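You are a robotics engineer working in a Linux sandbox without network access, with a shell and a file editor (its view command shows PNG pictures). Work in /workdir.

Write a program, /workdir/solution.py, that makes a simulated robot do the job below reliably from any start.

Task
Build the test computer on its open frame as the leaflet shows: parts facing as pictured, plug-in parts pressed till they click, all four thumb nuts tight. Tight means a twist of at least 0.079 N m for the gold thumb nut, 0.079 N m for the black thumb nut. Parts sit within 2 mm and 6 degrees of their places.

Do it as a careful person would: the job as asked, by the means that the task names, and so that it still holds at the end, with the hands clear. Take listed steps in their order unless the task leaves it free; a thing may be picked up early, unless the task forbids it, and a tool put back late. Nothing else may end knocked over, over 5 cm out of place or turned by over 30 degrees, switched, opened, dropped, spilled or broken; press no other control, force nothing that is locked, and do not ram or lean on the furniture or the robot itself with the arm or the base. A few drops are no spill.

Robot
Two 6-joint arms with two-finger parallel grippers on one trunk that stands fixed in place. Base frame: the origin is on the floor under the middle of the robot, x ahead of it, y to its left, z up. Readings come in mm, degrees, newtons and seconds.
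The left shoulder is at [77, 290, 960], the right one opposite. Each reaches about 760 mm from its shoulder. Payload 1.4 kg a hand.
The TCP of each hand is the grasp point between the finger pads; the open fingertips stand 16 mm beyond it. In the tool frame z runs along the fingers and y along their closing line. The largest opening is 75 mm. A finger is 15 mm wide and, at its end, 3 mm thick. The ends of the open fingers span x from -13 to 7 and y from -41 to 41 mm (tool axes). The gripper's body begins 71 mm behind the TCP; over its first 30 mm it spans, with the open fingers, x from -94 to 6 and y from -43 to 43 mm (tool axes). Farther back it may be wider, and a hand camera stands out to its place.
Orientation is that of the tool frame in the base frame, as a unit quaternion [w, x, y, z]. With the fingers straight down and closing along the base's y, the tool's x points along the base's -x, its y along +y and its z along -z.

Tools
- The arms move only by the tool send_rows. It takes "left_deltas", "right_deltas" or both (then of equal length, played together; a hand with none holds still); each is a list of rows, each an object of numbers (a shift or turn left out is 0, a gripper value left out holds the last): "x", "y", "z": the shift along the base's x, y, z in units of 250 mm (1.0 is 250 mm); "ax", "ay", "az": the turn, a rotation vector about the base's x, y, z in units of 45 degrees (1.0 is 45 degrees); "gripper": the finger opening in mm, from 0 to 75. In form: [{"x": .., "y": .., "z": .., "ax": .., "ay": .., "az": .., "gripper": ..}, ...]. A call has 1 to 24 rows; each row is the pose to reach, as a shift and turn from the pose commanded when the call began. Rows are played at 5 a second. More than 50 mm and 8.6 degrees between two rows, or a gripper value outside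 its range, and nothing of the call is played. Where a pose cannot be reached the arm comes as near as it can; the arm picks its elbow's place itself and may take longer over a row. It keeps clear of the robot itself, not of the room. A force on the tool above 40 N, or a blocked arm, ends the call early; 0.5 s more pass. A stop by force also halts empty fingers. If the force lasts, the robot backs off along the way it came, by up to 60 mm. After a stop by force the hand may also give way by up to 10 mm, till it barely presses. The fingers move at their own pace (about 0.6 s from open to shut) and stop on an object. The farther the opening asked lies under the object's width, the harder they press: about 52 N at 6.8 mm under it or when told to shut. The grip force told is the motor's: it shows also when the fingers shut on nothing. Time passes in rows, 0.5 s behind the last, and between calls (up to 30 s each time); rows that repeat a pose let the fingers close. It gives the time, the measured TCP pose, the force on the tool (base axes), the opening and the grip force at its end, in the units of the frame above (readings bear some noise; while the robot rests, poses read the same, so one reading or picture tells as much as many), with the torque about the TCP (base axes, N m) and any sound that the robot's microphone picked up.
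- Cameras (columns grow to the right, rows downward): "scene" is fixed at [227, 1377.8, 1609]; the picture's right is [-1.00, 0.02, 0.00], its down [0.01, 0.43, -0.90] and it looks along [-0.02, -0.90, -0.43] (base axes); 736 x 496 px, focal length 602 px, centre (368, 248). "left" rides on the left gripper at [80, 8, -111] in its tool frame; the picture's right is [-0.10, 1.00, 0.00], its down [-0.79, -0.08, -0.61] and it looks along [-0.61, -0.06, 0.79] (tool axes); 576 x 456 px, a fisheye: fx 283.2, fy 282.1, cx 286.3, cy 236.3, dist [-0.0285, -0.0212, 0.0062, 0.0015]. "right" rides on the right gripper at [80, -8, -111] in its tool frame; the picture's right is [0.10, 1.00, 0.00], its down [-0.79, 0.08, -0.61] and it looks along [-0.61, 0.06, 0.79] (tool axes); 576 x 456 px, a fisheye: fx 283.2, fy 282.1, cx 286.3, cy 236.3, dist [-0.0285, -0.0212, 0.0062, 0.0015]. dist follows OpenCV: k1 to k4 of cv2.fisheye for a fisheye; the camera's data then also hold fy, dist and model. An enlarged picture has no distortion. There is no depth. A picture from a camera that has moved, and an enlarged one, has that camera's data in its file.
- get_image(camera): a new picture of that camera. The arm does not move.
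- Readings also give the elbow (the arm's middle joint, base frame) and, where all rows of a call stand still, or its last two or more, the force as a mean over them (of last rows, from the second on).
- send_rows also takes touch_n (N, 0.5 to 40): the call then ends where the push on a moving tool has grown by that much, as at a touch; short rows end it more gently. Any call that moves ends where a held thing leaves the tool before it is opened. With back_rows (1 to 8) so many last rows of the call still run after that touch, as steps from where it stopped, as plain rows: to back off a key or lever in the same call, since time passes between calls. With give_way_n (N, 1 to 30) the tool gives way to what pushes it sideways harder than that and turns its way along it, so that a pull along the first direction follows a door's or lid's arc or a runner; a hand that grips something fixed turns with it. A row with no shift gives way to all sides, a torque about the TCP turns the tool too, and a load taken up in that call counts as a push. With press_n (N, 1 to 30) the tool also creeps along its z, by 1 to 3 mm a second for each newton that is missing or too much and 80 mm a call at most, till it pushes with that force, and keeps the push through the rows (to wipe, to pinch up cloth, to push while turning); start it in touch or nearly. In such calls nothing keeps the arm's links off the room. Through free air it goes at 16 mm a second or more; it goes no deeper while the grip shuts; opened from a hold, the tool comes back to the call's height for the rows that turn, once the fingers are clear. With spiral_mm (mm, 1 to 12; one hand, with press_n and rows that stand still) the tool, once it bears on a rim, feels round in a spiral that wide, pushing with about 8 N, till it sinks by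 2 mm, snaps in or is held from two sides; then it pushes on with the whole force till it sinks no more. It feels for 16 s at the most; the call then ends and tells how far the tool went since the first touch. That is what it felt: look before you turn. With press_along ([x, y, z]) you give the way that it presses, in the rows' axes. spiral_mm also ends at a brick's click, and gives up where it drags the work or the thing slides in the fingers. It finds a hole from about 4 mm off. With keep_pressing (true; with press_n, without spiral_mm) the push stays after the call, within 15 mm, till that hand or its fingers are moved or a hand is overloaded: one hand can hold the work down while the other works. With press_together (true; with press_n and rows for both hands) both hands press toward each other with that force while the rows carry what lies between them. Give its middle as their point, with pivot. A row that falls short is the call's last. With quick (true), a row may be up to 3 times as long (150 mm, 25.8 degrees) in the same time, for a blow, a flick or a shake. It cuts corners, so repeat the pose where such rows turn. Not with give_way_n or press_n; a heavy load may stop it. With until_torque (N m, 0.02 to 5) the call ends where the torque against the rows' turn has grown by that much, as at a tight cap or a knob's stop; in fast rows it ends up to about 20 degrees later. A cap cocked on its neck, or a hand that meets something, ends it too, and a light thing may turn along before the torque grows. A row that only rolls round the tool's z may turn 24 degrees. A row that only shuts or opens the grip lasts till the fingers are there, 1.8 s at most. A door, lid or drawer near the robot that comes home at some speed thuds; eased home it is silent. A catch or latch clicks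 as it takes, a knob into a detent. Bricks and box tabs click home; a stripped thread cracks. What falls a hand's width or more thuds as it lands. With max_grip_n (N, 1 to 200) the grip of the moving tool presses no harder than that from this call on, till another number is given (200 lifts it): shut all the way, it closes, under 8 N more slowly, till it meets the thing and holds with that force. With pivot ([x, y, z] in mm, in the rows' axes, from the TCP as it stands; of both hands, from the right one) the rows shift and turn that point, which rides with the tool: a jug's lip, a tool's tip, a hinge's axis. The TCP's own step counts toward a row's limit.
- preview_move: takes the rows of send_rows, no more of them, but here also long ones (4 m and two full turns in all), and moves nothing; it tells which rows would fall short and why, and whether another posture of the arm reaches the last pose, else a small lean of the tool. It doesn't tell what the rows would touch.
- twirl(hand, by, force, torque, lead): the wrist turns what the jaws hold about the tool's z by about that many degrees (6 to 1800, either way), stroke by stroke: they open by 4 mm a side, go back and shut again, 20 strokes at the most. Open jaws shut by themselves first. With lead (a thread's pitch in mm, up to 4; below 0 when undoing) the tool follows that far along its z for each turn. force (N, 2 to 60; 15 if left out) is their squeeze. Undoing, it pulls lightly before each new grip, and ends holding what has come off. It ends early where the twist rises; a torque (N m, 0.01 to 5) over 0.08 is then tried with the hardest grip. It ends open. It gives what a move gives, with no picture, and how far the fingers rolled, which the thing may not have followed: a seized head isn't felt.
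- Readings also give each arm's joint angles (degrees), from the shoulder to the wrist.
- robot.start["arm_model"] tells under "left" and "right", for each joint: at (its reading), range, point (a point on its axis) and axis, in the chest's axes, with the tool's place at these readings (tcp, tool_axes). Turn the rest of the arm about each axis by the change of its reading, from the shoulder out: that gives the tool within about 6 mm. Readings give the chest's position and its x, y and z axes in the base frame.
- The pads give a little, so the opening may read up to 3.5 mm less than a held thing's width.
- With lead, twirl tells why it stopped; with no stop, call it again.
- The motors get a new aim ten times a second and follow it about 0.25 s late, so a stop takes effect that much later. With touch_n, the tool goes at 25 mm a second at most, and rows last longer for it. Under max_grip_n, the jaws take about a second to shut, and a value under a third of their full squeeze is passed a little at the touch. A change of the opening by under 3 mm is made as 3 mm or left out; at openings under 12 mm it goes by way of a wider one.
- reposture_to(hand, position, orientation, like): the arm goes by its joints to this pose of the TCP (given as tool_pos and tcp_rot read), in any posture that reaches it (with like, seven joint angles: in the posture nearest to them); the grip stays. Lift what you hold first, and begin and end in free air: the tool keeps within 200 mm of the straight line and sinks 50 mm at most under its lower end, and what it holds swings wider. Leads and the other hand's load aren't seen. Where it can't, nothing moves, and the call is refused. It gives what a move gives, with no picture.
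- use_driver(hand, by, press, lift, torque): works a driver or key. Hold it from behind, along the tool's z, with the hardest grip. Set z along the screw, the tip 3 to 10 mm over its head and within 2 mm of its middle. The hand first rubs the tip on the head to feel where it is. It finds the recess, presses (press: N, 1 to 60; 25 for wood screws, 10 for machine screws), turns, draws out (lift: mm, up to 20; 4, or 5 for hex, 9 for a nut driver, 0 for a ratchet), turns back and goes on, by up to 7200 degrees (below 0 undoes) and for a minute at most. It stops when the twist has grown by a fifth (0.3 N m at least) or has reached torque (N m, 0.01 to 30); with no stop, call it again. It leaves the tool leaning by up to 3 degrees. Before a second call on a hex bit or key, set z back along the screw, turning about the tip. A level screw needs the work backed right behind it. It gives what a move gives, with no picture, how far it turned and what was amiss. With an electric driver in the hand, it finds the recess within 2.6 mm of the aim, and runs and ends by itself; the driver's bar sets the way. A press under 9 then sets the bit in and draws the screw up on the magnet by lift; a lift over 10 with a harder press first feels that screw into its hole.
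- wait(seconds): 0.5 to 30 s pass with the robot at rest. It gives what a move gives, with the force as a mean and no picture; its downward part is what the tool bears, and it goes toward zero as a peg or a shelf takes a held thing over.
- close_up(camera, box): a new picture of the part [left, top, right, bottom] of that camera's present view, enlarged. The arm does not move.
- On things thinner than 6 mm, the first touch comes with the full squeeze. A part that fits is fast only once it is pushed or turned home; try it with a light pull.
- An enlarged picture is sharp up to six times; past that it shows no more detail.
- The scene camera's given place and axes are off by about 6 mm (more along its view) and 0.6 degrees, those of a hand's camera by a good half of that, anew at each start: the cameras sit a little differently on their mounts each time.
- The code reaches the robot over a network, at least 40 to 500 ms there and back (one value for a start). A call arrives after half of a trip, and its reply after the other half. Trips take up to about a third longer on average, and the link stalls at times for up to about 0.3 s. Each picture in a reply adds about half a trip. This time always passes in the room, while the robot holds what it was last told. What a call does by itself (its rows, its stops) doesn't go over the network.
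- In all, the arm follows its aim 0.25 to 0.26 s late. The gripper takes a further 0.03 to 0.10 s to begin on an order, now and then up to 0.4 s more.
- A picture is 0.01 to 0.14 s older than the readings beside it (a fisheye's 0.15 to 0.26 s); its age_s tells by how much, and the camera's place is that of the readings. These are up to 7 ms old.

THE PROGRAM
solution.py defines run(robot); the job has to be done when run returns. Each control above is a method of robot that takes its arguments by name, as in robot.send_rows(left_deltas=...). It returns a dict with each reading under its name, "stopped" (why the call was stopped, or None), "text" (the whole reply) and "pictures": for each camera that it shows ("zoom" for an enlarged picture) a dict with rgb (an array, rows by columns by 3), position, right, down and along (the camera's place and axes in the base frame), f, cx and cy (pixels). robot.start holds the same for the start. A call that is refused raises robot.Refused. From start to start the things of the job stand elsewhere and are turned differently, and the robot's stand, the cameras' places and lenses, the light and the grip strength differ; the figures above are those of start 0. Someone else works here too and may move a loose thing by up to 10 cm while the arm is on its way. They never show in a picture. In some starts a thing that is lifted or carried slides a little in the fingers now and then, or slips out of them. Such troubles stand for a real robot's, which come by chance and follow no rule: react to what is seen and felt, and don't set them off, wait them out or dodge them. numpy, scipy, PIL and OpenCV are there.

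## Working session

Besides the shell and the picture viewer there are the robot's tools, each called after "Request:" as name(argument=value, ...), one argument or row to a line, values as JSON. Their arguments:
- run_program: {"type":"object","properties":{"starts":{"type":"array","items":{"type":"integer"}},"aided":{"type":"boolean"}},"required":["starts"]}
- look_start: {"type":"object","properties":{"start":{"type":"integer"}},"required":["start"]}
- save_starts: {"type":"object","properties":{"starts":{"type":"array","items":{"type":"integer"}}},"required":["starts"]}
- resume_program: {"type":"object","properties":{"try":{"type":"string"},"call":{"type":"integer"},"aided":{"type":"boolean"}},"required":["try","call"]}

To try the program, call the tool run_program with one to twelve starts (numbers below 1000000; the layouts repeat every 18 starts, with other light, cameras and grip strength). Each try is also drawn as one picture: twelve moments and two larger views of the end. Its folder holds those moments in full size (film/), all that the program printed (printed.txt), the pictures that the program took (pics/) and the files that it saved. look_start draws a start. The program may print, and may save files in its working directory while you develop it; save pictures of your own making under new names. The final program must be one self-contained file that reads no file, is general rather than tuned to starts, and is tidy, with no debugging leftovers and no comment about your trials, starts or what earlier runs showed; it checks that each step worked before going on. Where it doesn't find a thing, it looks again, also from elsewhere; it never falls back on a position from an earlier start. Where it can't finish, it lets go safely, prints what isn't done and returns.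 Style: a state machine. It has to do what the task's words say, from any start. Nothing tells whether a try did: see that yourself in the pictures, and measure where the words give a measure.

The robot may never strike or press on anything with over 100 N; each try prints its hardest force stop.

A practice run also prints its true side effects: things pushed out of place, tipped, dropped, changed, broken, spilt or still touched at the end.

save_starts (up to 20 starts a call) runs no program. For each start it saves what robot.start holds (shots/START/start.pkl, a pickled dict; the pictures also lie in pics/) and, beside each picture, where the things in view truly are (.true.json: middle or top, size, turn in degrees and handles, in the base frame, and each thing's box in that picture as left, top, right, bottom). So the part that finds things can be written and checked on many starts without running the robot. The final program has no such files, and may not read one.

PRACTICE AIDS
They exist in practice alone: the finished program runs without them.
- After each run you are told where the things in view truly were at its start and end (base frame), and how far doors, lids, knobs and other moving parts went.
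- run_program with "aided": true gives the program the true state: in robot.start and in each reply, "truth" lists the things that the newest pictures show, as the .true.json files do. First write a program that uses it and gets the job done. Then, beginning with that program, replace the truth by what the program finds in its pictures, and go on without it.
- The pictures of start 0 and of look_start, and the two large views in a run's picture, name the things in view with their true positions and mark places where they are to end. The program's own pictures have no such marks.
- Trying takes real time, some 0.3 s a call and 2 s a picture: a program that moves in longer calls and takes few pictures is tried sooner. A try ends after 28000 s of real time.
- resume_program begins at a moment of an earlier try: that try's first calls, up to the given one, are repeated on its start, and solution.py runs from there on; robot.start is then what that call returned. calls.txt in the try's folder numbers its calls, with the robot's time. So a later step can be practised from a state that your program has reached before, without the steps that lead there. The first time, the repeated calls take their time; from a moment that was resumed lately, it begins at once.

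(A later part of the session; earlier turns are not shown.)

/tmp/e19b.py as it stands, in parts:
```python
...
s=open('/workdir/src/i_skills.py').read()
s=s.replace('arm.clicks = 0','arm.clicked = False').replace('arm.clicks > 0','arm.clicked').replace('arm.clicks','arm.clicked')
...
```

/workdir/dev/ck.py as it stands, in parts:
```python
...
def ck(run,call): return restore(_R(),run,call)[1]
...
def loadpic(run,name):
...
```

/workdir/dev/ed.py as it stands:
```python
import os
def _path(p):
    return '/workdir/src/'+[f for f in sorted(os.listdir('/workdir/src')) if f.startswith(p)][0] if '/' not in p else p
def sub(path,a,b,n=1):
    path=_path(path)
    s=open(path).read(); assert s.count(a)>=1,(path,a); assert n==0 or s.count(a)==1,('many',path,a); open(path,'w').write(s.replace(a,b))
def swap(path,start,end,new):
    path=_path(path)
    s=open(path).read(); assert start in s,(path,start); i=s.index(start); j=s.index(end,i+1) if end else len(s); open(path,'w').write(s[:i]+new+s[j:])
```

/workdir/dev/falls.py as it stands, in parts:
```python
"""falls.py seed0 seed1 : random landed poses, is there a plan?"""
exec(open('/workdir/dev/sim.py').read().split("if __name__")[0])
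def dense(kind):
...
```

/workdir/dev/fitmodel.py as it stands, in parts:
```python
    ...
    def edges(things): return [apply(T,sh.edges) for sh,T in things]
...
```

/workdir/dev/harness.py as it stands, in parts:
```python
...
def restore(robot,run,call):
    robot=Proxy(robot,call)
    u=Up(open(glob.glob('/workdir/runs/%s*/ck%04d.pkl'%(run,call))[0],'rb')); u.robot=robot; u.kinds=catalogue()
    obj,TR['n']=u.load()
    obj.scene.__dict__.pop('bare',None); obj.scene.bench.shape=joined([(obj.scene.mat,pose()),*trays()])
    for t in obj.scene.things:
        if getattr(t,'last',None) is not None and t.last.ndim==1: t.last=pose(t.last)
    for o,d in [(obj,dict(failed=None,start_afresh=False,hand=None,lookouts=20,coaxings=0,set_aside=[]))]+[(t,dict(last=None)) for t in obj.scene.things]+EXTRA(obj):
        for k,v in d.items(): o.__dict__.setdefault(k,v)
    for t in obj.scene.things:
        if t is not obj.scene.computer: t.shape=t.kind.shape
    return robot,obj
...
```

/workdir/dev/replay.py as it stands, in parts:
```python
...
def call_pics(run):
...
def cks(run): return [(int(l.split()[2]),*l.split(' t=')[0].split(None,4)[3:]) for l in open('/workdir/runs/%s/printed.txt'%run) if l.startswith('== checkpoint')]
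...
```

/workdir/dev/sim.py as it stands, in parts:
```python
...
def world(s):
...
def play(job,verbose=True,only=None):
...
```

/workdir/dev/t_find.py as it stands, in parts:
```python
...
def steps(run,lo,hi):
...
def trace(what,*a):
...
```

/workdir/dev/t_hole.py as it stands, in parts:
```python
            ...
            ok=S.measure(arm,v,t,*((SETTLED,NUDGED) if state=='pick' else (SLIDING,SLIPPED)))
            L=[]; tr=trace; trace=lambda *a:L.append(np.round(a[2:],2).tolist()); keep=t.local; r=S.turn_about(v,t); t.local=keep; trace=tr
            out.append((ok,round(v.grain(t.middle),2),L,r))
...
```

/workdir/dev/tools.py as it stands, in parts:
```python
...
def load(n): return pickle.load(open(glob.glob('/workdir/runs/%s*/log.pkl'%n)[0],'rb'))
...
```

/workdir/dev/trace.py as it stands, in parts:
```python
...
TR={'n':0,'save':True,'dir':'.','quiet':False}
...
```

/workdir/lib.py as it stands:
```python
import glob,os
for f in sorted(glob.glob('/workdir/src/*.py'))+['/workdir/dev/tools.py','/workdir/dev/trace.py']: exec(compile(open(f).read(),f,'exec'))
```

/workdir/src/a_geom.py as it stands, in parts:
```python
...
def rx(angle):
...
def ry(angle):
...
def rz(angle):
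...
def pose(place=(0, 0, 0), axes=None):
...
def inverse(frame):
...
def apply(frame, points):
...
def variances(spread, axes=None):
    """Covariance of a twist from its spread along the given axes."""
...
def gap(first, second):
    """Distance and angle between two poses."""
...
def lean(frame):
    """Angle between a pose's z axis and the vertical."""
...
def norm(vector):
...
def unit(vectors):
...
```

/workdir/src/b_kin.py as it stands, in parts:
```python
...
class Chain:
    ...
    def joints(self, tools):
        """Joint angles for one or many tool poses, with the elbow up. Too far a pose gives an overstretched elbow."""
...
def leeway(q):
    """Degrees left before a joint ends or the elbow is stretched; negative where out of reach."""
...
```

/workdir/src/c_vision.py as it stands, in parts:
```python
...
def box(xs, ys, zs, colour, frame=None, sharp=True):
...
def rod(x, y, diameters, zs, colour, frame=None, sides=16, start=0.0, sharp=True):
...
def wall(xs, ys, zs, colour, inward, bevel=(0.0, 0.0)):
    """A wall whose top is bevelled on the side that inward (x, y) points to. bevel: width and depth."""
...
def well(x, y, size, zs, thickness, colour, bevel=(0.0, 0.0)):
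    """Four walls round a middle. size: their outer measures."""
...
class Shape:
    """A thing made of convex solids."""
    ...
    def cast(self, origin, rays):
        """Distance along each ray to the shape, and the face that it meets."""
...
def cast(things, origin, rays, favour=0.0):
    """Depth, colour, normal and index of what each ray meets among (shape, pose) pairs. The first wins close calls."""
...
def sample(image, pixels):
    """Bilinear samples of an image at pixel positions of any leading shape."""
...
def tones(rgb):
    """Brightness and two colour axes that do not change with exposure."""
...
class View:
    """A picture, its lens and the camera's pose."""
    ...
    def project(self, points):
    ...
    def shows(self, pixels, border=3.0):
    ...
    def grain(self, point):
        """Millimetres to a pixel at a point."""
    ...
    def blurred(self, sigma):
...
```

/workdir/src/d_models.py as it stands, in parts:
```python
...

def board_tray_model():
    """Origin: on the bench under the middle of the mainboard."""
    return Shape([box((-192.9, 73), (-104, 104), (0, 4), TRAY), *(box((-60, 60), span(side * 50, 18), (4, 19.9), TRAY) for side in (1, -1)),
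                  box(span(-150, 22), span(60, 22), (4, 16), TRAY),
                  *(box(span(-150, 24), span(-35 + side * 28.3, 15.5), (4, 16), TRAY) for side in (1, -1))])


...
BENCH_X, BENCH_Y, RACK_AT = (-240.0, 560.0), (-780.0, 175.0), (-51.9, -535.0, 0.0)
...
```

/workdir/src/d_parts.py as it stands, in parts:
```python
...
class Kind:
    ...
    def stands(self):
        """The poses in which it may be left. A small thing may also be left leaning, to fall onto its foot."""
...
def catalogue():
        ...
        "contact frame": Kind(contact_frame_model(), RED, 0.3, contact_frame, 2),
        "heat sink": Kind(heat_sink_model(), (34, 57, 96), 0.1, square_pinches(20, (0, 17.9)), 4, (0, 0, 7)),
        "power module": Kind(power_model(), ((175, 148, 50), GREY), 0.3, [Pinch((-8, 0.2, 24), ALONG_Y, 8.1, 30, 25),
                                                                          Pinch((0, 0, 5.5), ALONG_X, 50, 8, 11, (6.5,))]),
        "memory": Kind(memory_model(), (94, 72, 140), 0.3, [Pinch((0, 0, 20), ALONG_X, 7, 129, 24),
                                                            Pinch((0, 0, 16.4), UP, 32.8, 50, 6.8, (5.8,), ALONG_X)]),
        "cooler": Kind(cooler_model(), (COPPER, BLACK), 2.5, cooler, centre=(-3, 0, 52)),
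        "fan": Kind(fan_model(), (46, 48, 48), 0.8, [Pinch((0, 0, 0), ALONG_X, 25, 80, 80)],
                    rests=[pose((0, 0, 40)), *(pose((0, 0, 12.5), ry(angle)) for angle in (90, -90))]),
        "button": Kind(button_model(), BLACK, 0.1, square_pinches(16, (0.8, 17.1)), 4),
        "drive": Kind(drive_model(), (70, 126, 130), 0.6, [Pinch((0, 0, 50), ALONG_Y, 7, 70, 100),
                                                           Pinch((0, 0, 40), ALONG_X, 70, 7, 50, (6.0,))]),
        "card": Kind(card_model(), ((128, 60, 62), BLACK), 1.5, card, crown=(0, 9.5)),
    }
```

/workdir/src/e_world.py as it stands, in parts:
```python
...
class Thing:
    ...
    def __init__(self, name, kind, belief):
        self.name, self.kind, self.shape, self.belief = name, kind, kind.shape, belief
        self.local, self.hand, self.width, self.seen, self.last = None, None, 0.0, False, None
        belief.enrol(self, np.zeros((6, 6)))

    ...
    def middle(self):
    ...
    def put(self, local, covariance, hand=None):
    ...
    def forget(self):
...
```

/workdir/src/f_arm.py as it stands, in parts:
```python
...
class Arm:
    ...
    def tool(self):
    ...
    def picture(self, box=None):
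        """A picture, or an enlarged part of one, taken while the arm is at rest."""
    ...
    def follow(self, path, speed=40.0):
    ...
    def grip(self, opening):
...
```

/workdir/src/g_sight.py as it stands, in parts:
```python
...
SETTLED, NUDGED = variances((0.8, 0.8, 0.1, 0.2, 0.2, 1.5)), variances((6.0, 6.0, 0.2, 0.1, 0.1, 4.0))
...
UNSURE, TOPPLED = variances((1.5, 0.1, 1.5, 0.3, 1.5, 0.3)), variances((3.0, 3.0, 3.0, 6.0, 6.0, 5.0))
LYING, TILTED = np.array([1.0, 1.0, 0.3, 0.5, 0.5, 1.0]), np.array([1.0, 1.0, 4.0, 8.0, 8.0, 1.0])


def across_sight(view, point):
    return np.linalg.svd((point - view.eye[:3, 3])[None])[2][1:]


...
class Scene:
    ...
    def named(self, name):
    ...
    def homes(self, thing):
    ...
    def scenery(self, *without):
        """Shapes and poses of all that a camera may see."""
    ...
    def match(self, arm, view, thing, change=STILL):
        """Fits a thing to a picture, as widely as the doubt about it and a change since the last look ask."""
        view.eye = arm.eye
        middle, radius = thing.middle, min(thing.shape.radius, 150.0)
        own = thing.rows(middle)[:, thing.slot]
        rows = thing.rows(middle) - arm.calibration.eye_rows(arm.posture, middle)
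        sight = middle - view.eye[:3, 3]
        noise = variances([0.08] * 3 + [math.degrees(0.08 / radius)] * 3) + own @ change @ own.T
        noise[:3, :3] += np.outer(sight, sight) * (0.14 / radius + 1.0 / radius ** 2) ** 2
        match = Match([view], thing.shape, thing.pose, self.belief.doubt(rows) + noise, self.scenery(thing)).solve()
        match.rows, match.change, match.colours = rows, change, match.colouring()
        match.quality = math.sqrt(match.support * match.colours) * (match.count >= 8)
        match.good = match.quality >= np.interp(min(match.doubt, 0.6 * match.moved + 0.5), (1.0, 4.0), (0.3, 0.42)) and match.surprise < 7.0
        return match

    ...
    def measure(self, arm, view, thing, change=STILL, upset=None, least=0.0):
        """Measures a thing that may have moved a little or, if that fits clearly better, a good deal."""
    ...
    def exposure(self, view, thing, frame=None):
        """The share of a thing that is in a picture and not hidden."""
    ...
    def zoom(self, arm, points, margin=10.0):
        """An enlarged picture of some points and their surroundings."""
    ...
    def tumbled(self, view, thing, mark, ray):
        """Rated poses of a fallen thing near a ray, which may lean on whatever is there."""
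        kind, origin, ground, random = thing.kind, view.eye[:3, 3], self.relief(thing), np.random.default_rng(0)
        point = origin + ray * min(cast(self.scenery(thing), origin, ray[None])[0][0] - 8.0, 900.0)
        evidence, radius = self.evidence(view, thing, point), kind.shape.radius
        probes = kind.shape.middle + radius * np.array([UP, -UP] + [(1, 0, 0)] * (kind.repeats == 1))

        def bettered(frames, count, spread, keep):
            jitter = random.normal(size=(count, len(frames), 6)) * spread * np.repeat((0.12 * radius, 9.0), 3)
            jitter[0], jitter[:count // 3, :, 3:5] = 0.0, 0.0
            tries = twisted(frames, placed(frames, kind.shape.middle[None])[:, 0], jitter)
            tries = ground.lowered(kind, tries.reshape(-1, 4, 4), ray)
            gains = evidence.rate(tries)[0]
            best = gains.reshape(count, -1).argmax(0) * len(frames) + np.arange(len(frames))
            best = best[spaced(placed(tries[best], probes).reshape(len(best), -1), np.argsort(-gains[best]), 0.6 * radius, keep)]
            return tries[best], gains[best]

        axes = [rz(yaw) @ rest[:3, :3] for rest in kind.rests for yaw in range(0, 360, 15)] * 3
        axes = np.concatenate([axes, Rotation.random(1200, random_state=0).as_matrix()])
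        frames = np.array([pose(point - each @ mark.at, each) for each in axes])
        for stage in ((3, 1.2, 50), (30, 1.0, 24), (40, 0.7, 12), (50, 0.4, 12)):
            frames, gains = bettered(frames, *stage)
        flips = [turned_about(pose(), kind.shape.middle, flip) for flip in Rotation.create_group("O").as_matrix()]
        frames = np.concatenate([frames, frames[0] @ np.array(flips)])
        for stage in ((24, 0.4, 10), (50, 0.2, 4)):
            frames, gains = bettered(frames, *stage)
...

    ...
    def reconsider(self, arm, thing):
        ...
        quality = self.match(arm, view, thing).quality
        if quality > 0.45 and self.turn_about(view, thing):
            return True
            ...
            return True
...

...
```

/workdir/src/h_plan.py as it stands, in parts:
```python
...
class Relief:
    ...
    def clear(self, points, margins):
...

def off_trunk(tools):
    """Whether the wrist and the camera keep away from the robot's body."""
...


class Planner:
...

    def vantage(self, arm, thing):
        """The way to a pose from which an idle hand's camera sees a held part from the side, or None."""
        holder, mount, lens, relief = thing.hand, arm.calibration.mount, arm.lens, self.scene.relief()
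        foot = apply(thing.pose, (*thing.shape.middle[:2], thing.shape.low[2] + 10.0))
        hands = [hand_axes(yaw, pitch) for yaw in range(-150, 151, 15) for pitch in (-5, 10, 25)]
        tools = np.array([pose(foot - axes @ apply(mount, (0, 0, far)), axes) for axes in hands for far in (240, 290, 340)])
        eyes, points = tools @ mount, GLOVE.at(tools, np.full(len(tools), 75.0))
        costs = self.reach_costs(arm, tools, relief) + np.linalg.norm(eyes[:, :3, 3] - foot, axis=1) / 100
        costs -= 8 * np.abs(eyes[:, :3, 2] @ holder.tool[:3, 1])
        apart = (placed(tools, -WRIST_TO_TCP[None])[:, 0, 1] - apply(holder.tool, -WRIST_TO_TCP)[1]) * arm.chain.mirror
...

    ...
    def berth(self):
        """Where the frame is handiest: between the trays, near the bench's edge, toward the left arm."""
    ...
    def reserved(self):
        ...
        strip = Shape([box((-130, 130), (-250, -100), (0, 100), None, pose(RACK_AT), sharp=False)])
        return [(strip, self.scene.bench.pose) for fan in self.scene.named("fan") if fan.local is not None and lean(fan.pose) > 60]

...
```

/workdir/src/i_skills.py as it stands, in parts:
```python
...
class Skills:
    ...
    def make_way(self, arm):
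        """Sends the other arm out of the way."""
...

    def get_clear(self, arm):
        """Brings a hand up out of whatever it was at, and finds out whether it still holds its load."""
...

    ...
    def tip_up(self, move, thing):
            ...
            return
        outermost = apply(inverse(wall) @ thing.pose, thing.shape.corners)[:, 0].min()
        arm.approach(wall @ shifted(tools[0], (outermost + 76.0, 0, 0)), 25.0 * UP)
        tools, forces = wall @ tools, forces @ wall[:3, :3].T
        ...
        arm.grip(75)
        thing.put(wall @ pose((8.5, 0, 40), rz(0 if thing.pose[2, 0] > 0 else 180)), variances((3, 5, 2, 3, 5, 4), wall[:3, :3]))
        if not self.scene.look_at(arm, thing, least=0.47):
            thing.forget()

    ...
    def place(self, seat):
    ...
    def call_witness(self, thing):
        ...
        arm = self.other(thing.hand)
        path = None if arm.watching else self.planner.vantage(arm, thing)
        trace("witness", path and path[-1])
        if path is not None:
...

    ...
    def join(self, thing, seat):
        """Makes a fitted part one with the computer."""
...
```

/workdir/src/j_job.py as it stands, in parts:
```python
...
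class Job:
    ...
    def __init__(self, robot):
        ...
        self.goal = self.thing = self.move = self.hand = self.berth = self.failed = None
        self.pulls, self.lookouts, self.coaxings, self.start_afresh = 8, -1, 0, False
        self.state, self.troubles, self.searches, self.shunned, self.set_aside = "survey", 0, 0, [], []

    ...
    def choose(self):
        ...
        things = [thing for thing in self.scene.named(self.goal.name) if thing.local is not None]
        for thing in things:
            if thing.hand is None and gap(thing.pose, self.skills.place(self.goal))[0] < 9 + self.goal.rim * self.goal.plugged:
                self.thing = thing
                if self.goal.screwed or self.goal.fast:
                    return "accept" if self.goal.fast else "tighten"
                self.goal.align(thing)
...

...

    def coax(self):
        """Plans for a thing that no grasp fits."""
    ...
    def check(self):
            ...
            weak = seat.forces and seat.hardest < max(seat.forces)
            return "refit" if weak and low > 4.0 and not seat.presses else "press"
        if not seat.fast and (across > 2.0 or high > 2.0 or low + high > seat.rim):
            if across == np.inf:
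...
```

```bash
cd /workdir && cat > /tmp/e.py <<'E'
exec(open('/workdir/dev/ed.py').read())
sub('d_models','''def board_tray_model():''','''def rotor_model():
    """The fan's seven blades. Nothing else tells its foot from its other edges."""
    blades = [box((-0.9, 0.9), (-10.4, 10.4), (12, 35.6), None, pose(axes=rx(90 + 360 / 7 * k) @ rz(38.5))) for k in range(7)]
    return Shape([*blades, rod(0, 0, 27.4, (-10, 10), None, pose(axes=ry(90)))])


def board_tray_model():''')
sub('d_parts','''rests=[pose((0, 0, 40)), *(pose((0, 0, 12.5), ry(angle)) for angle in (90, -90))]),''',
 '''rests=[*(pose((0, 0, 40), rx(roll)) for roll in (0, 90, -90, 180)), *(pose((0, 0, 12.5), ry(tilt)) for tilt in (90, -90))]),''')
sub('e_world','''        self.local, self.hand, self.width, self.seen, self.last = None, None, 0.0, False, None
''','''        self.local, self.hand, self.width, self.seen, self.last, self.certain = None, None, 0.0, False, None, True
''')
sub('g_sight','''            view.eye = arm.eye
            self.turn_about(view, thing)
        return good

    def turn_about(self, view, thing):''','''            view.eye, thing.certain = arm.eye, thing.name != "fan"
            (self.turn_nut if thing.certain else self.turn_fan)(view, thing)
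        return good

    def turn_fan(self, view, fan):
        """Takes the fan to be turned as its hub and its blades tell, if a picture shows one of its faces well."""
        frame, origin = fan.pose, view.eye[:3, 3]
        eye = apply(inverse(frame), origin)

        def seen(radii, angles):
            points = np.array([rx(angle) @ (12.5 * np.sign(eye[0]), radius, 0) for radius in radii for angle in angles])
            sights, pixels = apply(frame, points) - origin, view.project(apply(frame, points))
            free = view.shows(pixels) & (cast(self.scenery(fan), origin, unit(sights))[0] > np.linalg.norm(sights, axis=1))
            return unit(points - eye)[free], tones(sample(view.blurred(0.7), pixels))[free], free.mean()

        _, hub, hub_share = seen((4, 9), range(0, 360, 30))
        _, housing, housing_share = seen((42,), [corner + aside for corner in range(45, 360, 90) for aside in (-13, 13)])
        rays, blades, share = seen((16.5, 18, 23, 24, 28.5, 29.5, 34.5), [angle for angle in range(0, 360, 2) if abs(angle % 90 - 45) > 7])
        if abs(unit(eye)[0]) < 0.5 or view.grain(fan.middle) > 0.7 or min(hub_share, housing_share, share) < 0.45:
            return
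        bright = np.median(hub[:, 0]) - np.median(housing[:, 0]) > 0.45
        turns, rotor = [rz(0 if bright == (eye[0] < 0) else 180) @ rx(roll) for roll in range(0, 360, 90)], rotor_model()
        fits = np.array([np.corrcoef(np.isfinite(rotor.cast(eye @ axes, rays @ axes)[0]), blades[:, 1].clip(0, 1))[0, 1] for axes in turns])
        trace("blades", unit(eye)[0], share, np.median(hub[:, 0]) - np.median(housing[:, 0]), fits)
        if fits.max() > max(0.3, np.sort(fits)[-2] + 0.1):
            fan.local, fan.certain = fan.local @ pose(axes=turns[fits.argmax()]), True

    def turn_nut(self, view, thing):''')
sub('g_sight','quality > 0.45 and self.turn_about(view, thing)','quality > 0.45 and self.turn_nut(view, thing)')
sub('h_plan','''    def vantage(self, arm, thing):
        """The way to a pose from which an idle hand's camera sees a held part from the side, or None."""
        holder, mount, lens, relief = thing.hand, arm.calibration.mount, arm.lens, self.scene.relief()
        foot = apply(thing.pose, (*thing.shape.middle[:2], thing.shape.low[2] + 10.0))
''','''    def vantage(self, arm, thing, point, axis):
        """The way to a pose from which an idle hand's camera sees a point of a thing about along an axis, or None."""
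        holder, mount, lens, relief = self.arms[arm is self.arms[0]], arm.calibration.mount, arm.lens, self.scene.relief()
''')
sub('h_plan','pose(foot - axes @ apply(mount','pose(point - axes @ apply(mount')
sub('h_plan','eyes[:, :3, 3] - foot, axis=1)','eyes[:, :3, 3] - point, axis=1)')
sub('h_plan','eyes[:, :3, 2] @ holder.tool[:3, 1])','eyes[:, :3, 2] @ axis)')
sub('h_plan','''if fan.local is not None and lean(fan.pose) > 60]''','''if fan.local is not None and lies_flat(fan)]''')
sub('h_plan','''def off_trunk(tools):''','''def lies_flat(fan):
    return abs(fan.pose[2, 0]) > 0.7


def off_trunk(tools):''')
sub('i_skills','''        path = None if arm.watching else self.planner.vantage(arm, thing)
''','''        foot = apply(thing.pose, (*thing.shape.middle[:2], thing.shape.low[2] + 10.0))
        path = None if arm.watching else self.planner.vantage(arm, thing, foot, thing.hand.tool[:3, 1])
''')
sub('i_skills','''        outermost = apply(inverse(wall) @ thing.pose, thing.shape.corners)[:, 0].min()
''','''        self.scene.turn_fan(self.scene.zoom(arm, apply(thing.pose, thing.shape.corners)), thing)
        outermost = apply(inverse(wall) @ thing.pose, thing.shape.corners)[:, 0].min()
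''')
sub('i_skills','''        thing.put(wall @ pose((8.5, 0, 40), rz(0 if thing.pose[2, 0] > 0 else 180)), variances((3, 5, 2, 3, 5, 4), wall[:3, :3]))
''','''        lying = max(SQUARE_TURNS, key=lambda axes: np.sum(axes * (inverse(wall) @ thing.pose)[:3, :3]))
        thing.put(wall @ pose((8.5, 0, 40), ry(90) @ lying), variances((3, 5, 2, 3, 5, 4), wall[:3, :3]))
''')
sub('i_skills','''    def get_clear(self, arm):''','''    def examine(self, fan, swing):
        """Looks the standing fan in the face."""
        for arm in sorted(self.arms, key=lambda arm: norm((fan.middle - arm.chain.base)[:2])):
            self.make_way(arm)
            path = self.planner.vantage(arm, fan, fan.middle, rz(swing) @ fan.pose[:3, 0])
            if path is not None:
                arm.grip(75)
                arm.follow(path)
                view = self.scene.zoom(arm, apply(fan.pose, fan.shape.corners), 20.0)
                if not self.scene.measure(arm, view, fan, SETTLED, NUDGED, 0.38):
                    return fan.forget()
                return self.scene.turn_fan(view, fan)

    def get_clear(self, arm):''')
sub('g_sight','''for flip in Rotation.create_group("O").as_matrix()]''','''for flip in SQUARE_TURNS]''')
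sub('g_sight','''def across_sight(view, point):''','''def across_sight(view, point):''')
sub('g_sight','''LYING, TILTED = ''','''SQUARE_TURNS = Rotation.create_group("O").as_matrix()
LYING, TILTED = ''')
sub('j_job','''        for thing in things:
            if thing.hand is None and gap(''','''        for thing in things:
            if thing.hand is None and not (thing.certain or lies_flat(thing) or self.examinations > 6):
                self.thing = thing
                return "examine"
            if thing.hand is None and gap(''')
sub('j_job','''        self.pulls, self.lookouts, self.coaxings, self.start_afresh = 8, -1, 0, False''','''        self.pulls, self.lookouts, self.coaxings, self.examinations, self.start_afresh = 8, -1, 0, 0, False''')
sub('j_job','''    def coax(self):''','''    def examine(self):
        """Finds out which way round the fan stands."""
        self.examinations += 1
        self.skills.examine(self.thing, (30, 0, -30)[self.examinations % 3])
        return "choose"

    def coax(self):''')
sub('j_job','''            return "refit" if weak and low > 4.0 and not seat.presses else "press"
''','''            if seat.name == "fan" and seat.presses == 2:
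                self.thing.certain = False
                return "choose"
            return "refit" if weak and low > 4.0 and not seat.presses else "press"
''')
E
python3 /tmp/e.py; sed -i 's/lookouts=20,coaxings=0/lookouts=20,examinations=0,coaxings=0/; s/\[(t,dict(last=None))/[(t,dict(last=None,certain=True))/' dev/harness.py; sed -i 's/turn_about/turn_nut/' dev/t_hole.py; grep -n "certain\|examin" dev/harness.py | cut -c1-200; cat dev/sim.py | head -70
```

```text
39:    for o,d in [(obj,dict(failed=None,start_afresh=False,hand=None,lookouts=20,examinations=0,coaxings=0,set_aside=[]))]+[(t,dict(last=None,certain=True)) for t in obj.scene.things]+EXTRA(obj):
"""ideal execution of the whole plan in a true layout: sim.py N.. """
exec(open('/workdir/lib.py').read())
import json,sys
TR['quiet']=True
NAMES={'bare mainboard':'mainboard','black thumb nut':'black nut','gold thumb nut':'gold nut','chipset heat sink':'heat sink','contact frame':'contact frame','cooler fan':'fan','open test frame':'frame','start button module':'button','tower cooler':'cooler'}
MORE={4:[('gold nut',621,83)],6:[('gold nut',627,28),('gold nut',635,197)],8:[('gold nut',748,117),('black nut',735,46)]}
def truth(s):
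    seen={}
    for c in ('scene','left','right'):
        for t in json.load(open(f'/workdir/shots/{s}/pics/000_{c}.true.json'))['things']: seen[(t['name'],tuple(t['centre']))]=t
    return list(seen.values())
class R0:
    Refused=type('Refused',(Exception,),{})
def world(s):
    R=R0(); R.start=pickle.load(open(f'/workdir/shots/{s}/start.pkl','rb')); job=Job(R); S=job.scene; T=truth(s)
    B=[t for t in T if 'mainboard' in t['name']][0]['centre']; Z=np.zeros((6,6))
    S.bench.put(pose((B[0],B[1],740)),Z)
    for th,(n,st,_) in zip(S.things,STORED): th.put(S.bench.pose@st,Z)
    for t in T:
        n=NAMES.get(t['name'])
        if n in(None,'mainboard'): continue
        th=[x for x in S.named(n) if x.local is None or 'nut' not in n]
        if not th: continue
        th=th[0]; A=rz(t['yaw']+90)@ry(-t['tilt']); mid=(-16,0,53) if n=='cooler' else th.shape.middle
        P=pose(np.array(t['centre'])-A@mid,A)
        if n=='frame' or 'nut' in n or n=='heat sink': P[2,3]=740 if t['centre'][2]-t['size'][2]/2<742 else 744
        th.put(P,Z)
    for n,x,y in MORE.get(s,()):
        th=[x for x in S.named(n) if x.local is None]
        if th: th[0].put(pose((x,y,740)),Z)
    k=0
    for th in S.things:
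        if th.local is None: print('  (missing',th.name,')'); th.put(pose((B[0]-150+40*k,B[1]+135,740))@th.kind.rests[0],Z); k+=1
    for a in S.arms: a.oriented=True; a.goal=a.resting.copy(); a.posture.q=a.resting.copy(); a.opening=75.
    job.state='choose'; job.lookouts=99
    return job
LAND=lambda th,F:F
def at(arm,tool): arm.goal=within_range(arm.calibration.exact(tool)); arm.posture.q=arm.goal.copy()
def desc(arm,tool):
    q=arm.calibration.exact(tool); return '%s%.0f/%.0f'%(arm.side[0],(180-lean(tool))*(-1 if tool[2,0]>0.02 else 1),q[2])
def play(job,verbose=True,only=None):
    S=job.scene; K=job.skills; Z=np.zeros((6,6)); out=[]; n=0
    def goto(arm,tool,opening=None):
        o=S.arms[arm is S.arms[0]]
        if opening is not None: arm.opening=opening
        if o.load is None: o.goal=o.resting.copy(); o.posture.q=o.resting.copy()
        K.planner.way(arm,within_range(arm.calibration.exact(tool))); at(arm,tool)
    while job.steps and n<400:
        st,m,th=job.state,job.move,job.thing; n+=1
        try:
            if st in('choose','arrange','coax','make_room'):
                t=time.time(); job.state=getattr(job,st)(); t=time.time()-t
                if t>8: out.append('[%s %.0fs]'%(st,t))
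                continue
            job.state='choose'
            if st=='pick':
                goto(m.arm,th.pose@m.grasp@backed(55),m.opening); out.append('\n  %s(%.0f): pick w%.0f %s'%(th.name,m.cost,m.width,desc(m.arm,th.pose@m.grasp)))
                at(m.arm,raised(th.pose@m.grasp,35)); th.put(inverse(m.grasp),Z,m.arm); th.width=m.arm.opening=m.width; m.arm.load=th
            elif st=='put_down' or st=='deliver' and isinstance(job.goal,Aside):
                goto(m.arm,raised(m.place,22)@m.grasp); out.append('down@%d,%d l%.0f %s'%(*m.place[:2,3],lean(m.place),desc(m.arm,m.place@m.grasp))); th.put(settled(th.kind,m.place,apply(m.place,th.shape.corners)[:,2].min()),Z); m.arm.load=None; at(m.arm,m.place@m.grasp@backed(55))
            elif st=='hand_over':
                g=th.hand; goto(g,m.place@inverse(th.local)); out.append('over %s -> w%.0f %s'%(desc(g,m.place@inverse(th.local)),m.width,desc(m.arm,m.place@m.grasp)))
                goto(m.arm,m.place@m.grasp@pose((0,0,-55)),m.opening); at(m.arm,m.place@m.grasp); g.load=None; th.put(inverse(m.grasp),Z,m.arm); m.arm.load=th; th.width=m.arm.opening=m.width
                at(g,g.tool@pose((0,0,-55))); K.planner.way(g,g.resting); g.goal=g.resting.copy(); g.posture.q=g.resting.copy()
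            elif st=='deliver':
                seat=job.goal; seat.local=inverse(S.computer.pose)@m.place; goto(m.arm,raised(m.place,seat.rim+16)@m.grasp); out.append('SEAT %s gap%.0f'%(desc(m.arm,m.place@m.grasp),(m.opening-m.width)/2))
                if seat.plugged: out.append('%.0fN'%m.arm.strength(m.arm.calibration.exact(m.place@m.grasp),inverse(m.grasp)[:3,3]))
                if False:
                    o=K.other(m.arm); p=K.planner.vantage(o,th)
                    if p is None: out.append('NOWIT')
```

```bash
cd /workdir && cat > dev/t_fan.py <<'E'
exec(open('/workdir/dev/replay.py').read())
TR['save']=False; TR['quiet']=True
class Tape:
    def __init__(s,run,name): s.p=loadpic(run,name)
    def close_up(s,camera,box): return dict(pictures=dict(zoom=s.p))
    def get_image(s,camera): return dict(pictures={camera:s.p})
L=[]
_t=trace
def trace(w,*a):
    if w=='blades': L.append([np.round(x,2).tolist() for x in a])
def test(run,call,lo,hi):
    for c,name in call_pics(run).items():
        if not lo<c<=hi or 'zoom' not in name: continue
        p=loadpic(run,name)
        job=ck(run,call); S=job.scene; t=S.named('fan')[0]
        if t.local is None: return
        v=View(p)
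        if not v.shows(v.project(t.middle)) or abs(unit(v.eye[:3,3]-t.middle)@t.pose[:3,0])<.4: continue
        for arm in S.arms:
            q=arm.chain.joints(v.read@inverse(arm.calibration.mount))
            if leeway(q)<-3: continue
            arm.robot=Tape(run,name); arm.opening=75.
            v=S.picture(arm,[0,0,9,9])
            if S.measure(arm,v,t,SETTLED,NUDGED+SETTLED*9,.45):
                t0=t.local.copy(); L.clear(); t.certain=False; S.turn_fan(v,t); r=[t.certain,round(gap(t0,t.local)[1])]; t1=t.local
                t.local=t0@pose(axes=rz(180)@rx(90)); S.turn_fan(v,t)
                print(run,name,arm.side,round(v.grain(t.middle),2),r,round(gap(t1,t.local)[1]),L[:1]); break
for run in sys.argv[1:]:
    c=cks(run); first=[x[0] for x in c if x[0]>0]
    if run=='056_start69': test(run,559,520,560); test(run,494,486,497)
    else: test(run,first[0],0,first[0])
E
OMP_NUM_THREADS=1 timeout 550 python3 dev/t_fan.py 054_start30 055_start52 054_start19 052_start26 050_start28 051_start34 049_start23 049_start24 055_start45 056_start69 2>&1 | tail -40
```

```text
054_start30 074_zoom right 0.83 [False, 0] 180 []
054_start30 076_zoom right 0.34 [True, 0] 0 [[-0.51, 0.89, 1.350000023841858, [0.32, -0.02, -0.02, 0.02]]]
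055_start52 050_zoom right 0.64 [True, 0] 0 [[-0.58, 0.97, 1.3899999856948853, [0.39, 0.15, 0.05, 0.13]]]
055_start52 052_zoom right 0.89 [False, 0] 180 []
055_start52 056_zoom right 0.3 [False, 0] 180 []
055_start52 064_zoom right 0.27 [False, 0] 180 []
054_start19 053_zoom right 0.6 [False, 0] 180 []
054_start19 055_zoom right 0.97 [False, 0] 180 []
052_start26 041_zoom right 0.73 [False, 0] 180 []
052_start26 044_zoom right 0.35 [False, 0] 180 []
052_start26 045_zoom right 0.31 [True, 0] 0 [[-0.55, 0.97, 1.2899999618530273, [0.31, 0.04, -0.05, 0.09]]]
052_start26 047_zoom right 0.23 [False, 0] 180 [[-0.55, 0.97, 1.2799999713897705, [0.28, 0.0, -0.07, 0.05]]]
052_start26 051_zoom right 0.84 [False, 0] 180 []
052_start26 060_zoom right 0.28 [False, 0] 180 []
052_start26 062_zoom right 0.15 [False, 0] 180 []
050_start28 067_zoom right 0.82 [False, 0] 180 []
050_start28 070_zoom right 0.26 [True, 180] 0 [[0.73, 0.65, 1.5499999523162842, [0.62, -0.12, -0.24, 0.18]]]
050_start28 073_zoom right 0.78 [False, 0] 180 []
050_start28 080_zoom right 0.15 [True, 180] 0 [[0.73, 1.0, 1.5700000524520874, [0.65, 0.11, 0.03, 0.36]]]
050_start28 084_zoom right 1.02 [False, 0] 180 []
050_start28 087_zoom right 0.24 [True, 180] 0 [[0.61, 1.0, 1.3899999856948853, [0.47, -0.02, -0.01, 0.15]]]
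051_start34 050_zoom right 0.64 [True, 0] 0 [[-0.57, 0.97, 1.3300000429153442, [0.37, 0.05, -0.01, 0.08]]]
051_start34 053_zoom right 0.9 [False, 0] 180 []
051_start34 057_zoom right 0.3 [True, 0] 0 [[-0.58, 0.74, 1.4199999570846558, [0.38, -0.01, -0.1, -0.04]]]
051_start34 065_zoom right 0.27 [False, 0] 180 []
049_start23 054_zoom right 0.6 [True, 0] 0 [[-0.58, 0.97, 1.2899999618530273, [0.34, 0.05, 0.0, 0.06]]]
049_start23 056_zoom right 0.95 [False, 0] 180 []
049_start23 061_zoom right 0.3 [True, 0] 0 [[-0.58, 0.81, 1.4700000286102295, [0.36, 0.0, -0.06, -0.01]]]
049_start23 069_zoom right 0.95 [False, 0] 180 []
049_start24 059_zoom right 0.65 [True, 0] 0 [[0.83, 1.0, -0.019999999552965164, [0.69, 0.18, -0.12, 0.21]]]
049_start24 061_zoom right 1.65 [False, 0] 180 []
049_start24 070_zoom right 0.27 [True, 0] 0 [[0.83, 1.0, -0.019999999552965164, [0.75, 0.23, -0.09, 0.23]]]
049_start24 075_zoom right 0.84 [False, 0] 180 []
055_start45 061_zoom right 0.84 [False, 0] 180 []
055_start45 068_zoom right 0.31 [False, 0] 180 []
055_start45 076_zoom right 0.99 [False, 0] 180 []
055_start45 077_zoom right 0.28 [True, 90] 0 [[0.64, 0.52, -0.0, [-0.15, -0.18, -0.01, 0.55]]]
055_start45 081_zoom right 0.36 [True, 90] 0 [[0.65, 0.93, -0.029999999329447746, [0.12, 0.03, 0.16, 0.58]]]
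055_start45 086_zoom right 1.83 [False, 0] 180 []
```

```bash
cd /workdir && python3 - <<'E'
import json,glob
for n in range(18):
    S=set()
    for f in sorted(glob.glob(f'shots/{n}/pics/*.true.json')):
        for t in json.load(open(f))['things']:
            if 'fan' in t['name']: S.add((tuple(t['centre']),t['yaw'],t['tilt']))
    print(n,S)
E
grep -n " fan " runs/050_start28/printed.txt | head -5
python3 - <<'E'
exec(open('/workdir/dev/replay.py').read())
c=[x[0] for x in cks('050_start28') if x[0]>0][0]
job=ck('050_start28',c); print(job.scene.named('fan')[0].pose)
E
```

```text
0 {((432.0, -299.0, 755.0), -7.0, 93)}
1 {((502.0, -80.0, 784.0), -90.0, 0)}
2 {((552.0, -230.0, 784.0), -90.0, 0)}
3 {((397.0, -178.0, 754.0), 84.0, 85)}
4 {((335.0, -436.0, 752.0), 166.0, 90)}
5 {((552.0, -130.0, 784.0), -90.0, 0)}
6 {((534.0, -427.0, 752.0), -5.0, 90)}
7 {((524.0, -262.0, 755.0), -127.0, 89)}
8 {((552.0, -230.0, 784.0), -90.0, 0)}
9 {((712.0, -278.0, 756.0), -9.0, 89)}
10 {((507.0, -39.0, 784.0), -54.0, 0)}
11 {((452.0, -230.0, 784.0), -90.0, 0)}
12 {((502.0, -130.0, 784.0), -90.0, 0)}
13 {((453.0, -386.0, 752.0), -135.0, 90)}
14 {((572.0, -60.0, 784.0), -102.0, 0)}
15 {((791.0, -180.0, 752.0), -145.0, 90)}
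16 {((552.0, -130.0, 784.0), -90.0, 0)}
17 {((356.0, -21.0, 752.0), 92.0, 90)}
7:006 meas fan           BAD q0.09 s0.05 c0.13 n473 su1.1 tw[-0.3  0.6 -2.1 -0.2 -0.4  0.4] @[456.5 -73.6 781.9]
10:009 iden fan           BAD q0.18 s0.17 c0.19 n26 su1.9 tw[-4.6 -5.1 -0.5  3.  -5.   1.9] @[496.4  -5.9 796.7]
27:026 iden fan           ok  q0.72 s0.79 c0.65 n366 su1.1 tw[ 3.3 -5.5 -2.2 -0.2  0.8  3.8] @[512.4 -34.5 782.1]
758:choose fan pick right 13.75 38.4 [ 0.3  -0.4  -0.86] [513.83 -48.26 782.35]
759:== checkpoint 1151 pick fan t=2688 real=2602
[[ -0.81   0.59   0.01 512.42]
 [ -0.59  -0.81   0.01 -34.76]
 [  0.01   0.     1.   782.13]
 [  0.     0.     0.     1.  ]]
```

```bash
cd /workdir && python3 - <<'E'
import json,glob,collections
A=collections.defaultdict(dict)
for n in range(18):
    S={}
    for f in sorted(glob.glob(f'shots/{n}/pics/*.true.json')):
        for t in json.load(open(f))['things']: S[(t['name'],tuple(t['centre']))]=t
    B=[t for t in S.values() if 'mainboard' in t['name']][0]['centre']
    for t in S.values():
        if any(w in t['name'] for w in ('nut','frame','fan','button','tower','heat','mainboard')) and 'contact' not in t['name']: continue
        A[t['name']].setdefault((round((t['centre'][0]-B[0])/5)*5,round((t['centre'][1]-B[1])/5)*5,round(t['yaw']/4)*4,round(t['tilt']/6)*6),[]).append(n)
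for k,v in A.items(): print(k,v)
E
cat > /tmp/e.py <<'E'
exec(open('/workdir/dev/ed.py').read())
sub('g_sight','max(0.3, np.sort(fits)[-2] + 0.1)','max(0.25, np.sort(fits)[-2] + 0.13)')
E
python3 /tmp/e.py; sed -n 70,120p dev/sim.py
```

```text
desktop processor {(-155, 60, -96, 0): [0], (-145, 65, -88, 0): [1], (-150, 60, -88, 0): [2, 3, 4, 5, 8, 9, 10, 11, 12, 13, 14, 15], (-155, 65, -92, 0): [6], (-150, 55, -88, 0): [7], (-145, 60, -80, 0): [16], (-150, 55, -84, 0): [17]}
contact frame {(-130, -30, -88, 18): [0], (-145, -30, -88, 0): [1], (-150, -30, -88, 0): [2], (-135, -35, -88, 24): [3], (-145, -30, -92, 0): [4, 16], (-150, -35, -88, 0): [5, 6, 8, 10, 11, 12, 13, 15, 17], (-140, -35, -88, 0): [7], (-135, -35, -88, 0): [9], (-130, -30, -88, 24): [14]}
purple memory module {(-165, -505, -88, 0): [0, 1, 2, 3, 4, 5, 6, 7, 8, 9, 10, 11, 12, 13, 14, 15, 16, 17], (-125, -505, -88, 0): [0, 1, 2, 3, 4, 5, 6, 7, 8, 9, 10, 11, 12, 13, 14, 15, 16, 17]}
plug-in power module {(-145, -620, -88, 0): [0, 1, 2, 3, 4, 5, 6, 7, 8, 9, 10, 11, 12, 13, 14, 15, 16, 17]}
slim graphics card {(0, -625, -88, 0): [0, 1, 2, 3, 4, 5, 6, 7, 8, 9, 10, 11, 12, 13, 14, 15, 16, 17]}
test drive {(-20, -570, -88, 0): [1, 4, 6, 8]}
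                    if p is None: out.append('NOWIT')
                    else: E=o.chain.tool(p[-1])@o.calibration.mount; o.lens.eye=E; out.append('wit%.1f/%.1f'%(abs(E[:3,2]@m.arm.tool[:3,1]),S.exposure(o.lens,th)))
                th.put(m.place,Z); m.arm.load=None; at(m.arm,raised(m.place@m.grasp,50))
                if seat.screwed: _,e,a=max((K.strokes(x,th,seat) for x in S.arms),key=lambda o:o[0]); out.append('stroke%d tilt%.0f'%(a,180-lean(e)))
                elif seat.plugged:
                    try: a,g,o=K.planner.prod(th,0); out.append('prod '+desc(a,th.pose@g)+'o%d=%.0fN'%(o,a.strength(a.calibration.exact(th.pose@g),(0,0,TIP))))
                    except Trouble: out.append('NOPROD')
                K.join(th,seat); job.steps.pop(0); job.coaxings=0
            elif st=='draw': S.computer.put(m.place,Z); out.append('draw%d'%norm(m.shift))
            elif st=='drag':
                goto(m.arm,raised(th.pose@m.grasp,30),m.opening); out.append('\n  drag %s %s o%d %s'%(th.name,m.shift[:2].round(),m.opening,desc(m.arm,th.pose@m.grasp))); th.put(LAND(th,m.place),Z); at(m.arm,raised(m.place@m.grasp,45))
            elif st=='shove':
                goto(m.arm,raised(th.pose@m.grasp,40),0.); out.append('\n  shove %s at %s by %s turn %.0f %s c%.0f'%(th.name,apply(m.grasp,(0,0,TIP)).round(),m.shift[:2].round(),turn_of(m.place@inverse(th.pose))[2],desc(m.arm,th.pose@m.grasp),m.cost)); at(m.arm,raised(shifted(th.pose@m.grasp,m.shift),60)); th.put(m.place,Z)
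            elif st=='tip_up':
                tools=m.place@tipping_path(m.grasp)[0]; out.append('tip@%d,%d h%d flip%d %s'%(*(m.place-S.bench.pose)[:2,3],heading(m.place),m.grasp,desc(m.arm,tools[0]))); goto(m.arm,raised(tools[0],40),m.opening)
                th.put(m.place@pose((8.5,0,40),rz(0 if th.pose[2,0]>0 else 180)),Z); at(m.arm,raised(tools[-1],45))
            else: raise Trouble('state '+st)
        except Trouble as e:
            out.append('\n  !!! %s %s: %s'%(st,job.thing and job.thing.name,e)); job.state='choose'; job.coaxings=0
            if job.pulls: job.pulls=0; continue
            seat=job.steps.pop(0)
            for a in S.arms:
                a.load=None; a.goal=a.resting.copy(); a.posture.q=a.resting.copy()
            if job.thing in S.things: K.join(job.thing,seat)
    return ' '.join(out)
if __name__=='__main__':
    for s in map(int,sys.argv[1:]):
        t=time.time(); job=world(s); txt=play(job); open('/tmp/sim%d.txt'%s,'w').write('L%d %.0fs frame@%s\n%s\n'%(s,time.time()-t,job.scene.computer.pose[:2,3].round(),txt))
```

```bash
cd /workdir && python3 - <<'E'
s=open('dev/sim.py').read()
s=s.replace("th.put(m.place@pose((8.5,0,40),rz(0 if th.pose[2,0]>0 else 180)),Z)","th.put(m.place@pose((8.5,0,40),ry(90)@max(SQUARE_TURNS,key=lambda a:np.sum(a*(inverse(m.place)@th.pose)[:3,:3]))),Z)")
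open('dev/sim.py','w').write(s)
E
cat > dev/sim_fan.py <<'E'
src=open('/workdir/dev/sim.py').read().split("if __name__")[0]; exec(src)
def ready(s):
    job=world(s); S=job.scene; Z=np.zeros((6,6))
    S.computer.put(job.planner.berth(),Z); job.pulls=0
    while job.steps[0].name!='fan':
        seat=job.steps.pop(0); th=[t for t in S.named(seat.name)][0]; th.put(job.skills.place(seat),Z); job.skills.join(th,seat)
    job.steps=job.steps[:1]
    return job
for s in map(int,sys.argv[1:]):
    job=ready(s); S=job.scene; fan=S.named('fan')[0]; Z=np.zeros((6,6))
    tipped=S.bench.pose@pose(np.add(RACK_AT,(-60,-119.7+8.5,44)),rz(-90))
    for name,P in (('own',fan.pose),('holder',S.homes(fan)[0]),('tipped',tipped),('cradle',job.skills.place(job.steps[0]))):
        fan.put(P,Z); o=[]
        if lies_flat(fan): continue
        for swing in (0,30,-30):
          for arm in sorted(S.arms,key=lambda a:norm((fan.middle-a.chain.base)[:2])):
            p=job.planner.vantage(arm,fan,fan.middle,rz(swing)@fan.pose[:3,0])
            if p is not None:
                E=arm.chain.tool(p[-1])@arm.calibration.mount; arm.lens.eye=E; o.append('%s cos%.2f ex%.2f'%(arm.side,unit(E[:3,3]-fan.middle)@fan.pose[:3,0],S.exposure(arm.lens,fan))); break
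        print(s,name,o)
    for roll in (90,180,270):
        job=ready(s); fan=job.scene.named('fan')[0]; fan.put(tipped@pose(axes=rx(roll)),Z); t=time.time()
        print(s,roll,play(job).replace('\n',' '),'%.0fs'%(time.time()-t),flush=True)
E
export OMP_NUM_THREADS=1; (timeout 560 python3 dev/sim_fan.py 15 4 10 > /tmp/sf1.txt 2>&1 &) ; timeout 560 python3 dev/sim_fan.py 9 17 14 > /tmp/sf2.txt 2>&1; sleep 5; cat /tmp/sf1.txt /tmp/sf2.txt
```

```text
15 holder ['right cos-0.89 ex0.98', 'right cos-0.84 ex0.98', 'right cos-0.87 ex0.98']
15 tipped ['right cos0.87 ex1.00', 'right cos-0.74 ex0.94', 'right cos0.67 ex1.00']
15 cradle ['left cos-0.74 ex0.80', 'left cos-0.67 ex0.68', 'left cos-0.74 ex0.80']
15 90    fan(21): pick w25 r0/80 over r-63/117 -> w25 l-51/121 SEAT l0/66 gap7 33N prod l10/73o28=33N 13s
15 180    fan(24): pick w25 r30/122 over r-68/82 -> w25 l67/112 SEAT l-15/99 gap7 20N prod l10/73o28=33N 13s
15 270    fan(19): pick w25 r0/91 over r54/126 -> w25 l51/117 SEAT l0/66 gap7 33N prod l10/73o28=33N 13s
4 holder ['right cos-0.89 ex0.98', 'right cos-0.84 ex0.98', 'right cos-0.87 ex0.98']
4 tipped ['right cos0.87 ex1.00', 'right cos-0.74 ex0.94', 'right cos0.67 ex1.00']
4 cradle ['left cos-0.74 ex0.80', 'left cos-0.67 ex0.68', 'left cos-0.74 ex0.80']
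4 90    fan(21): pick w25 r0/98 over r-63/117 -> w25 l-51/121 SEAT l0/66 gap7 34N prod l10/74o28=33N 13s
4 180    fan(24): pick w25 r30/134 over r-68/82 -> w25 l67/112 SEAT l-15/99 gap7 20N prod l10/74o28=33N 13s
4 270    fan(19): pick w25 r0/106 over r54/126 -> w25 l51/117 SEAT l0/66 gap7 34N prod l10/74o28=33N 12s
10 own ['right cos-0.89 ex1.00', 'right cos-0.89 ex1.00', 'right cos-0.75 ex1.00']
10 holder ['right cos-0.89 ex0.98', 'right cos-0.84 ex0.98', 'right cos-0.87 ex0.98']
10 tipped ['right cos0.87 ex1.00', 'right cos-0.74 ex0.94', 'right cos0.80 ex1.00']
10 cradle ['left cos-0.74 ex0.80', 'left cos-0.67 ex0.68', 'left cos-0.74 ex0.80']
10 90    fan(20): pick w25 r0/98 over r-63/117 -> w25 l-51/121 SEAT l0/88 gap7 38N prod l0/87o0=38N 14s
10 180    fan(21): pick w25 r30/134 over r-68/82 -> w25 l67/114 SEAT l-15/104 gap7 25N prod l0/87o0=38N 14s
9 holder ['right cos-0.89 ex0.98', 'right cos-0.84 ex0.98', 'right cos-0.87 ex0.98']
9 tipped ['right cos0.87 ex1.00', 'right cos-0.74 ex0.94', 'right cos0.80 ex1.00']
9 cradle ['left cos-0.87 ex0.98', 'left cos-0.87 ex0.98', 'left cos-0.89 ex0.98']
9 90    fan(20): pick w25 r15/89 over r-52/86 -> w25 l56/118 SEAT l15/63 gap7 24N prod l10/51o0=26N 14s
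9 180    fan(27): pick w25 r0/58 over r76/148 -> w25 l-74/95 SEAT l30/85 gap7 17N prod l10/51o0=26N 13s
9 270    fan(21): pick w25 r0/72 over r54/126 -> w25 l-41/116 SEAT l15/63 gap7 24N prod l10/51o0=26N 13s
17 holder ['right cos-0.89 ex0.98', 'right cos-0.84 ex0.98', 'right cos-0.87 ex0.98']
17 tipped ['right cos0.87 ex1.00', 'right cos-0.74 ex0.94', 'right cos0.67 ex1.00']
17 cradle ['left cos-0.74 ex0.80', 'left cos-0.67 ex0.68', 'left cos-0.74 ex0.80']
17 90    fan(21): pick w25 r0/80 over r-63/117 -> w25 l-51/121 SEAT l0/66 gap7 33N prod l10/73o28=33N 13s
17 180    fan(24): pick w25 r30/122 over r-68/82 -> w25 l67/112 SEAT l-15/99 gap7 20N prod l10/73o28=33N 13s
17 270    fan(19): pick w25 r0/91 over r54/126 -> w25 l51/117 SEAT l0/66 gap7 33N prod l10/73o28=33N 12s
14 own ['right cos-0.89 ex1.00', 'right cos-0.76 ex1.00', 'right cos-0.86 ex1.00']
14 holder ['right cos-0.89 ex0.98', 'right cos-0.84 ex0.98', 'right cos-0.87 ex0.98']
14 tipped ['right cos0.87 ex1.00', 'right cos-0.74 ex0.94', 'right cos0.80 ex1.00']
14 cradle ['left cos-0.74 ex0.80', 'left cos-0.67 ex0.68', 'left cos-0.74 ex0.80']
14 90    fan(12): pick w25 l60/54 SEAT l-30/105 gap7 25N prod l0/93o0=40N 7s
14 180    fan(21): pick w25 r30/119 over r-68/82 -> w25 l67/114 SEAT l-15/104 gap7 28N prod l0/93o0=40N 13s
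14 270    fan(18): pick w25 r0/88 over r54/126 -> w25 l51/117 SEAT l0/94 gap7 40N prod l0/93o0=40N 13s
```

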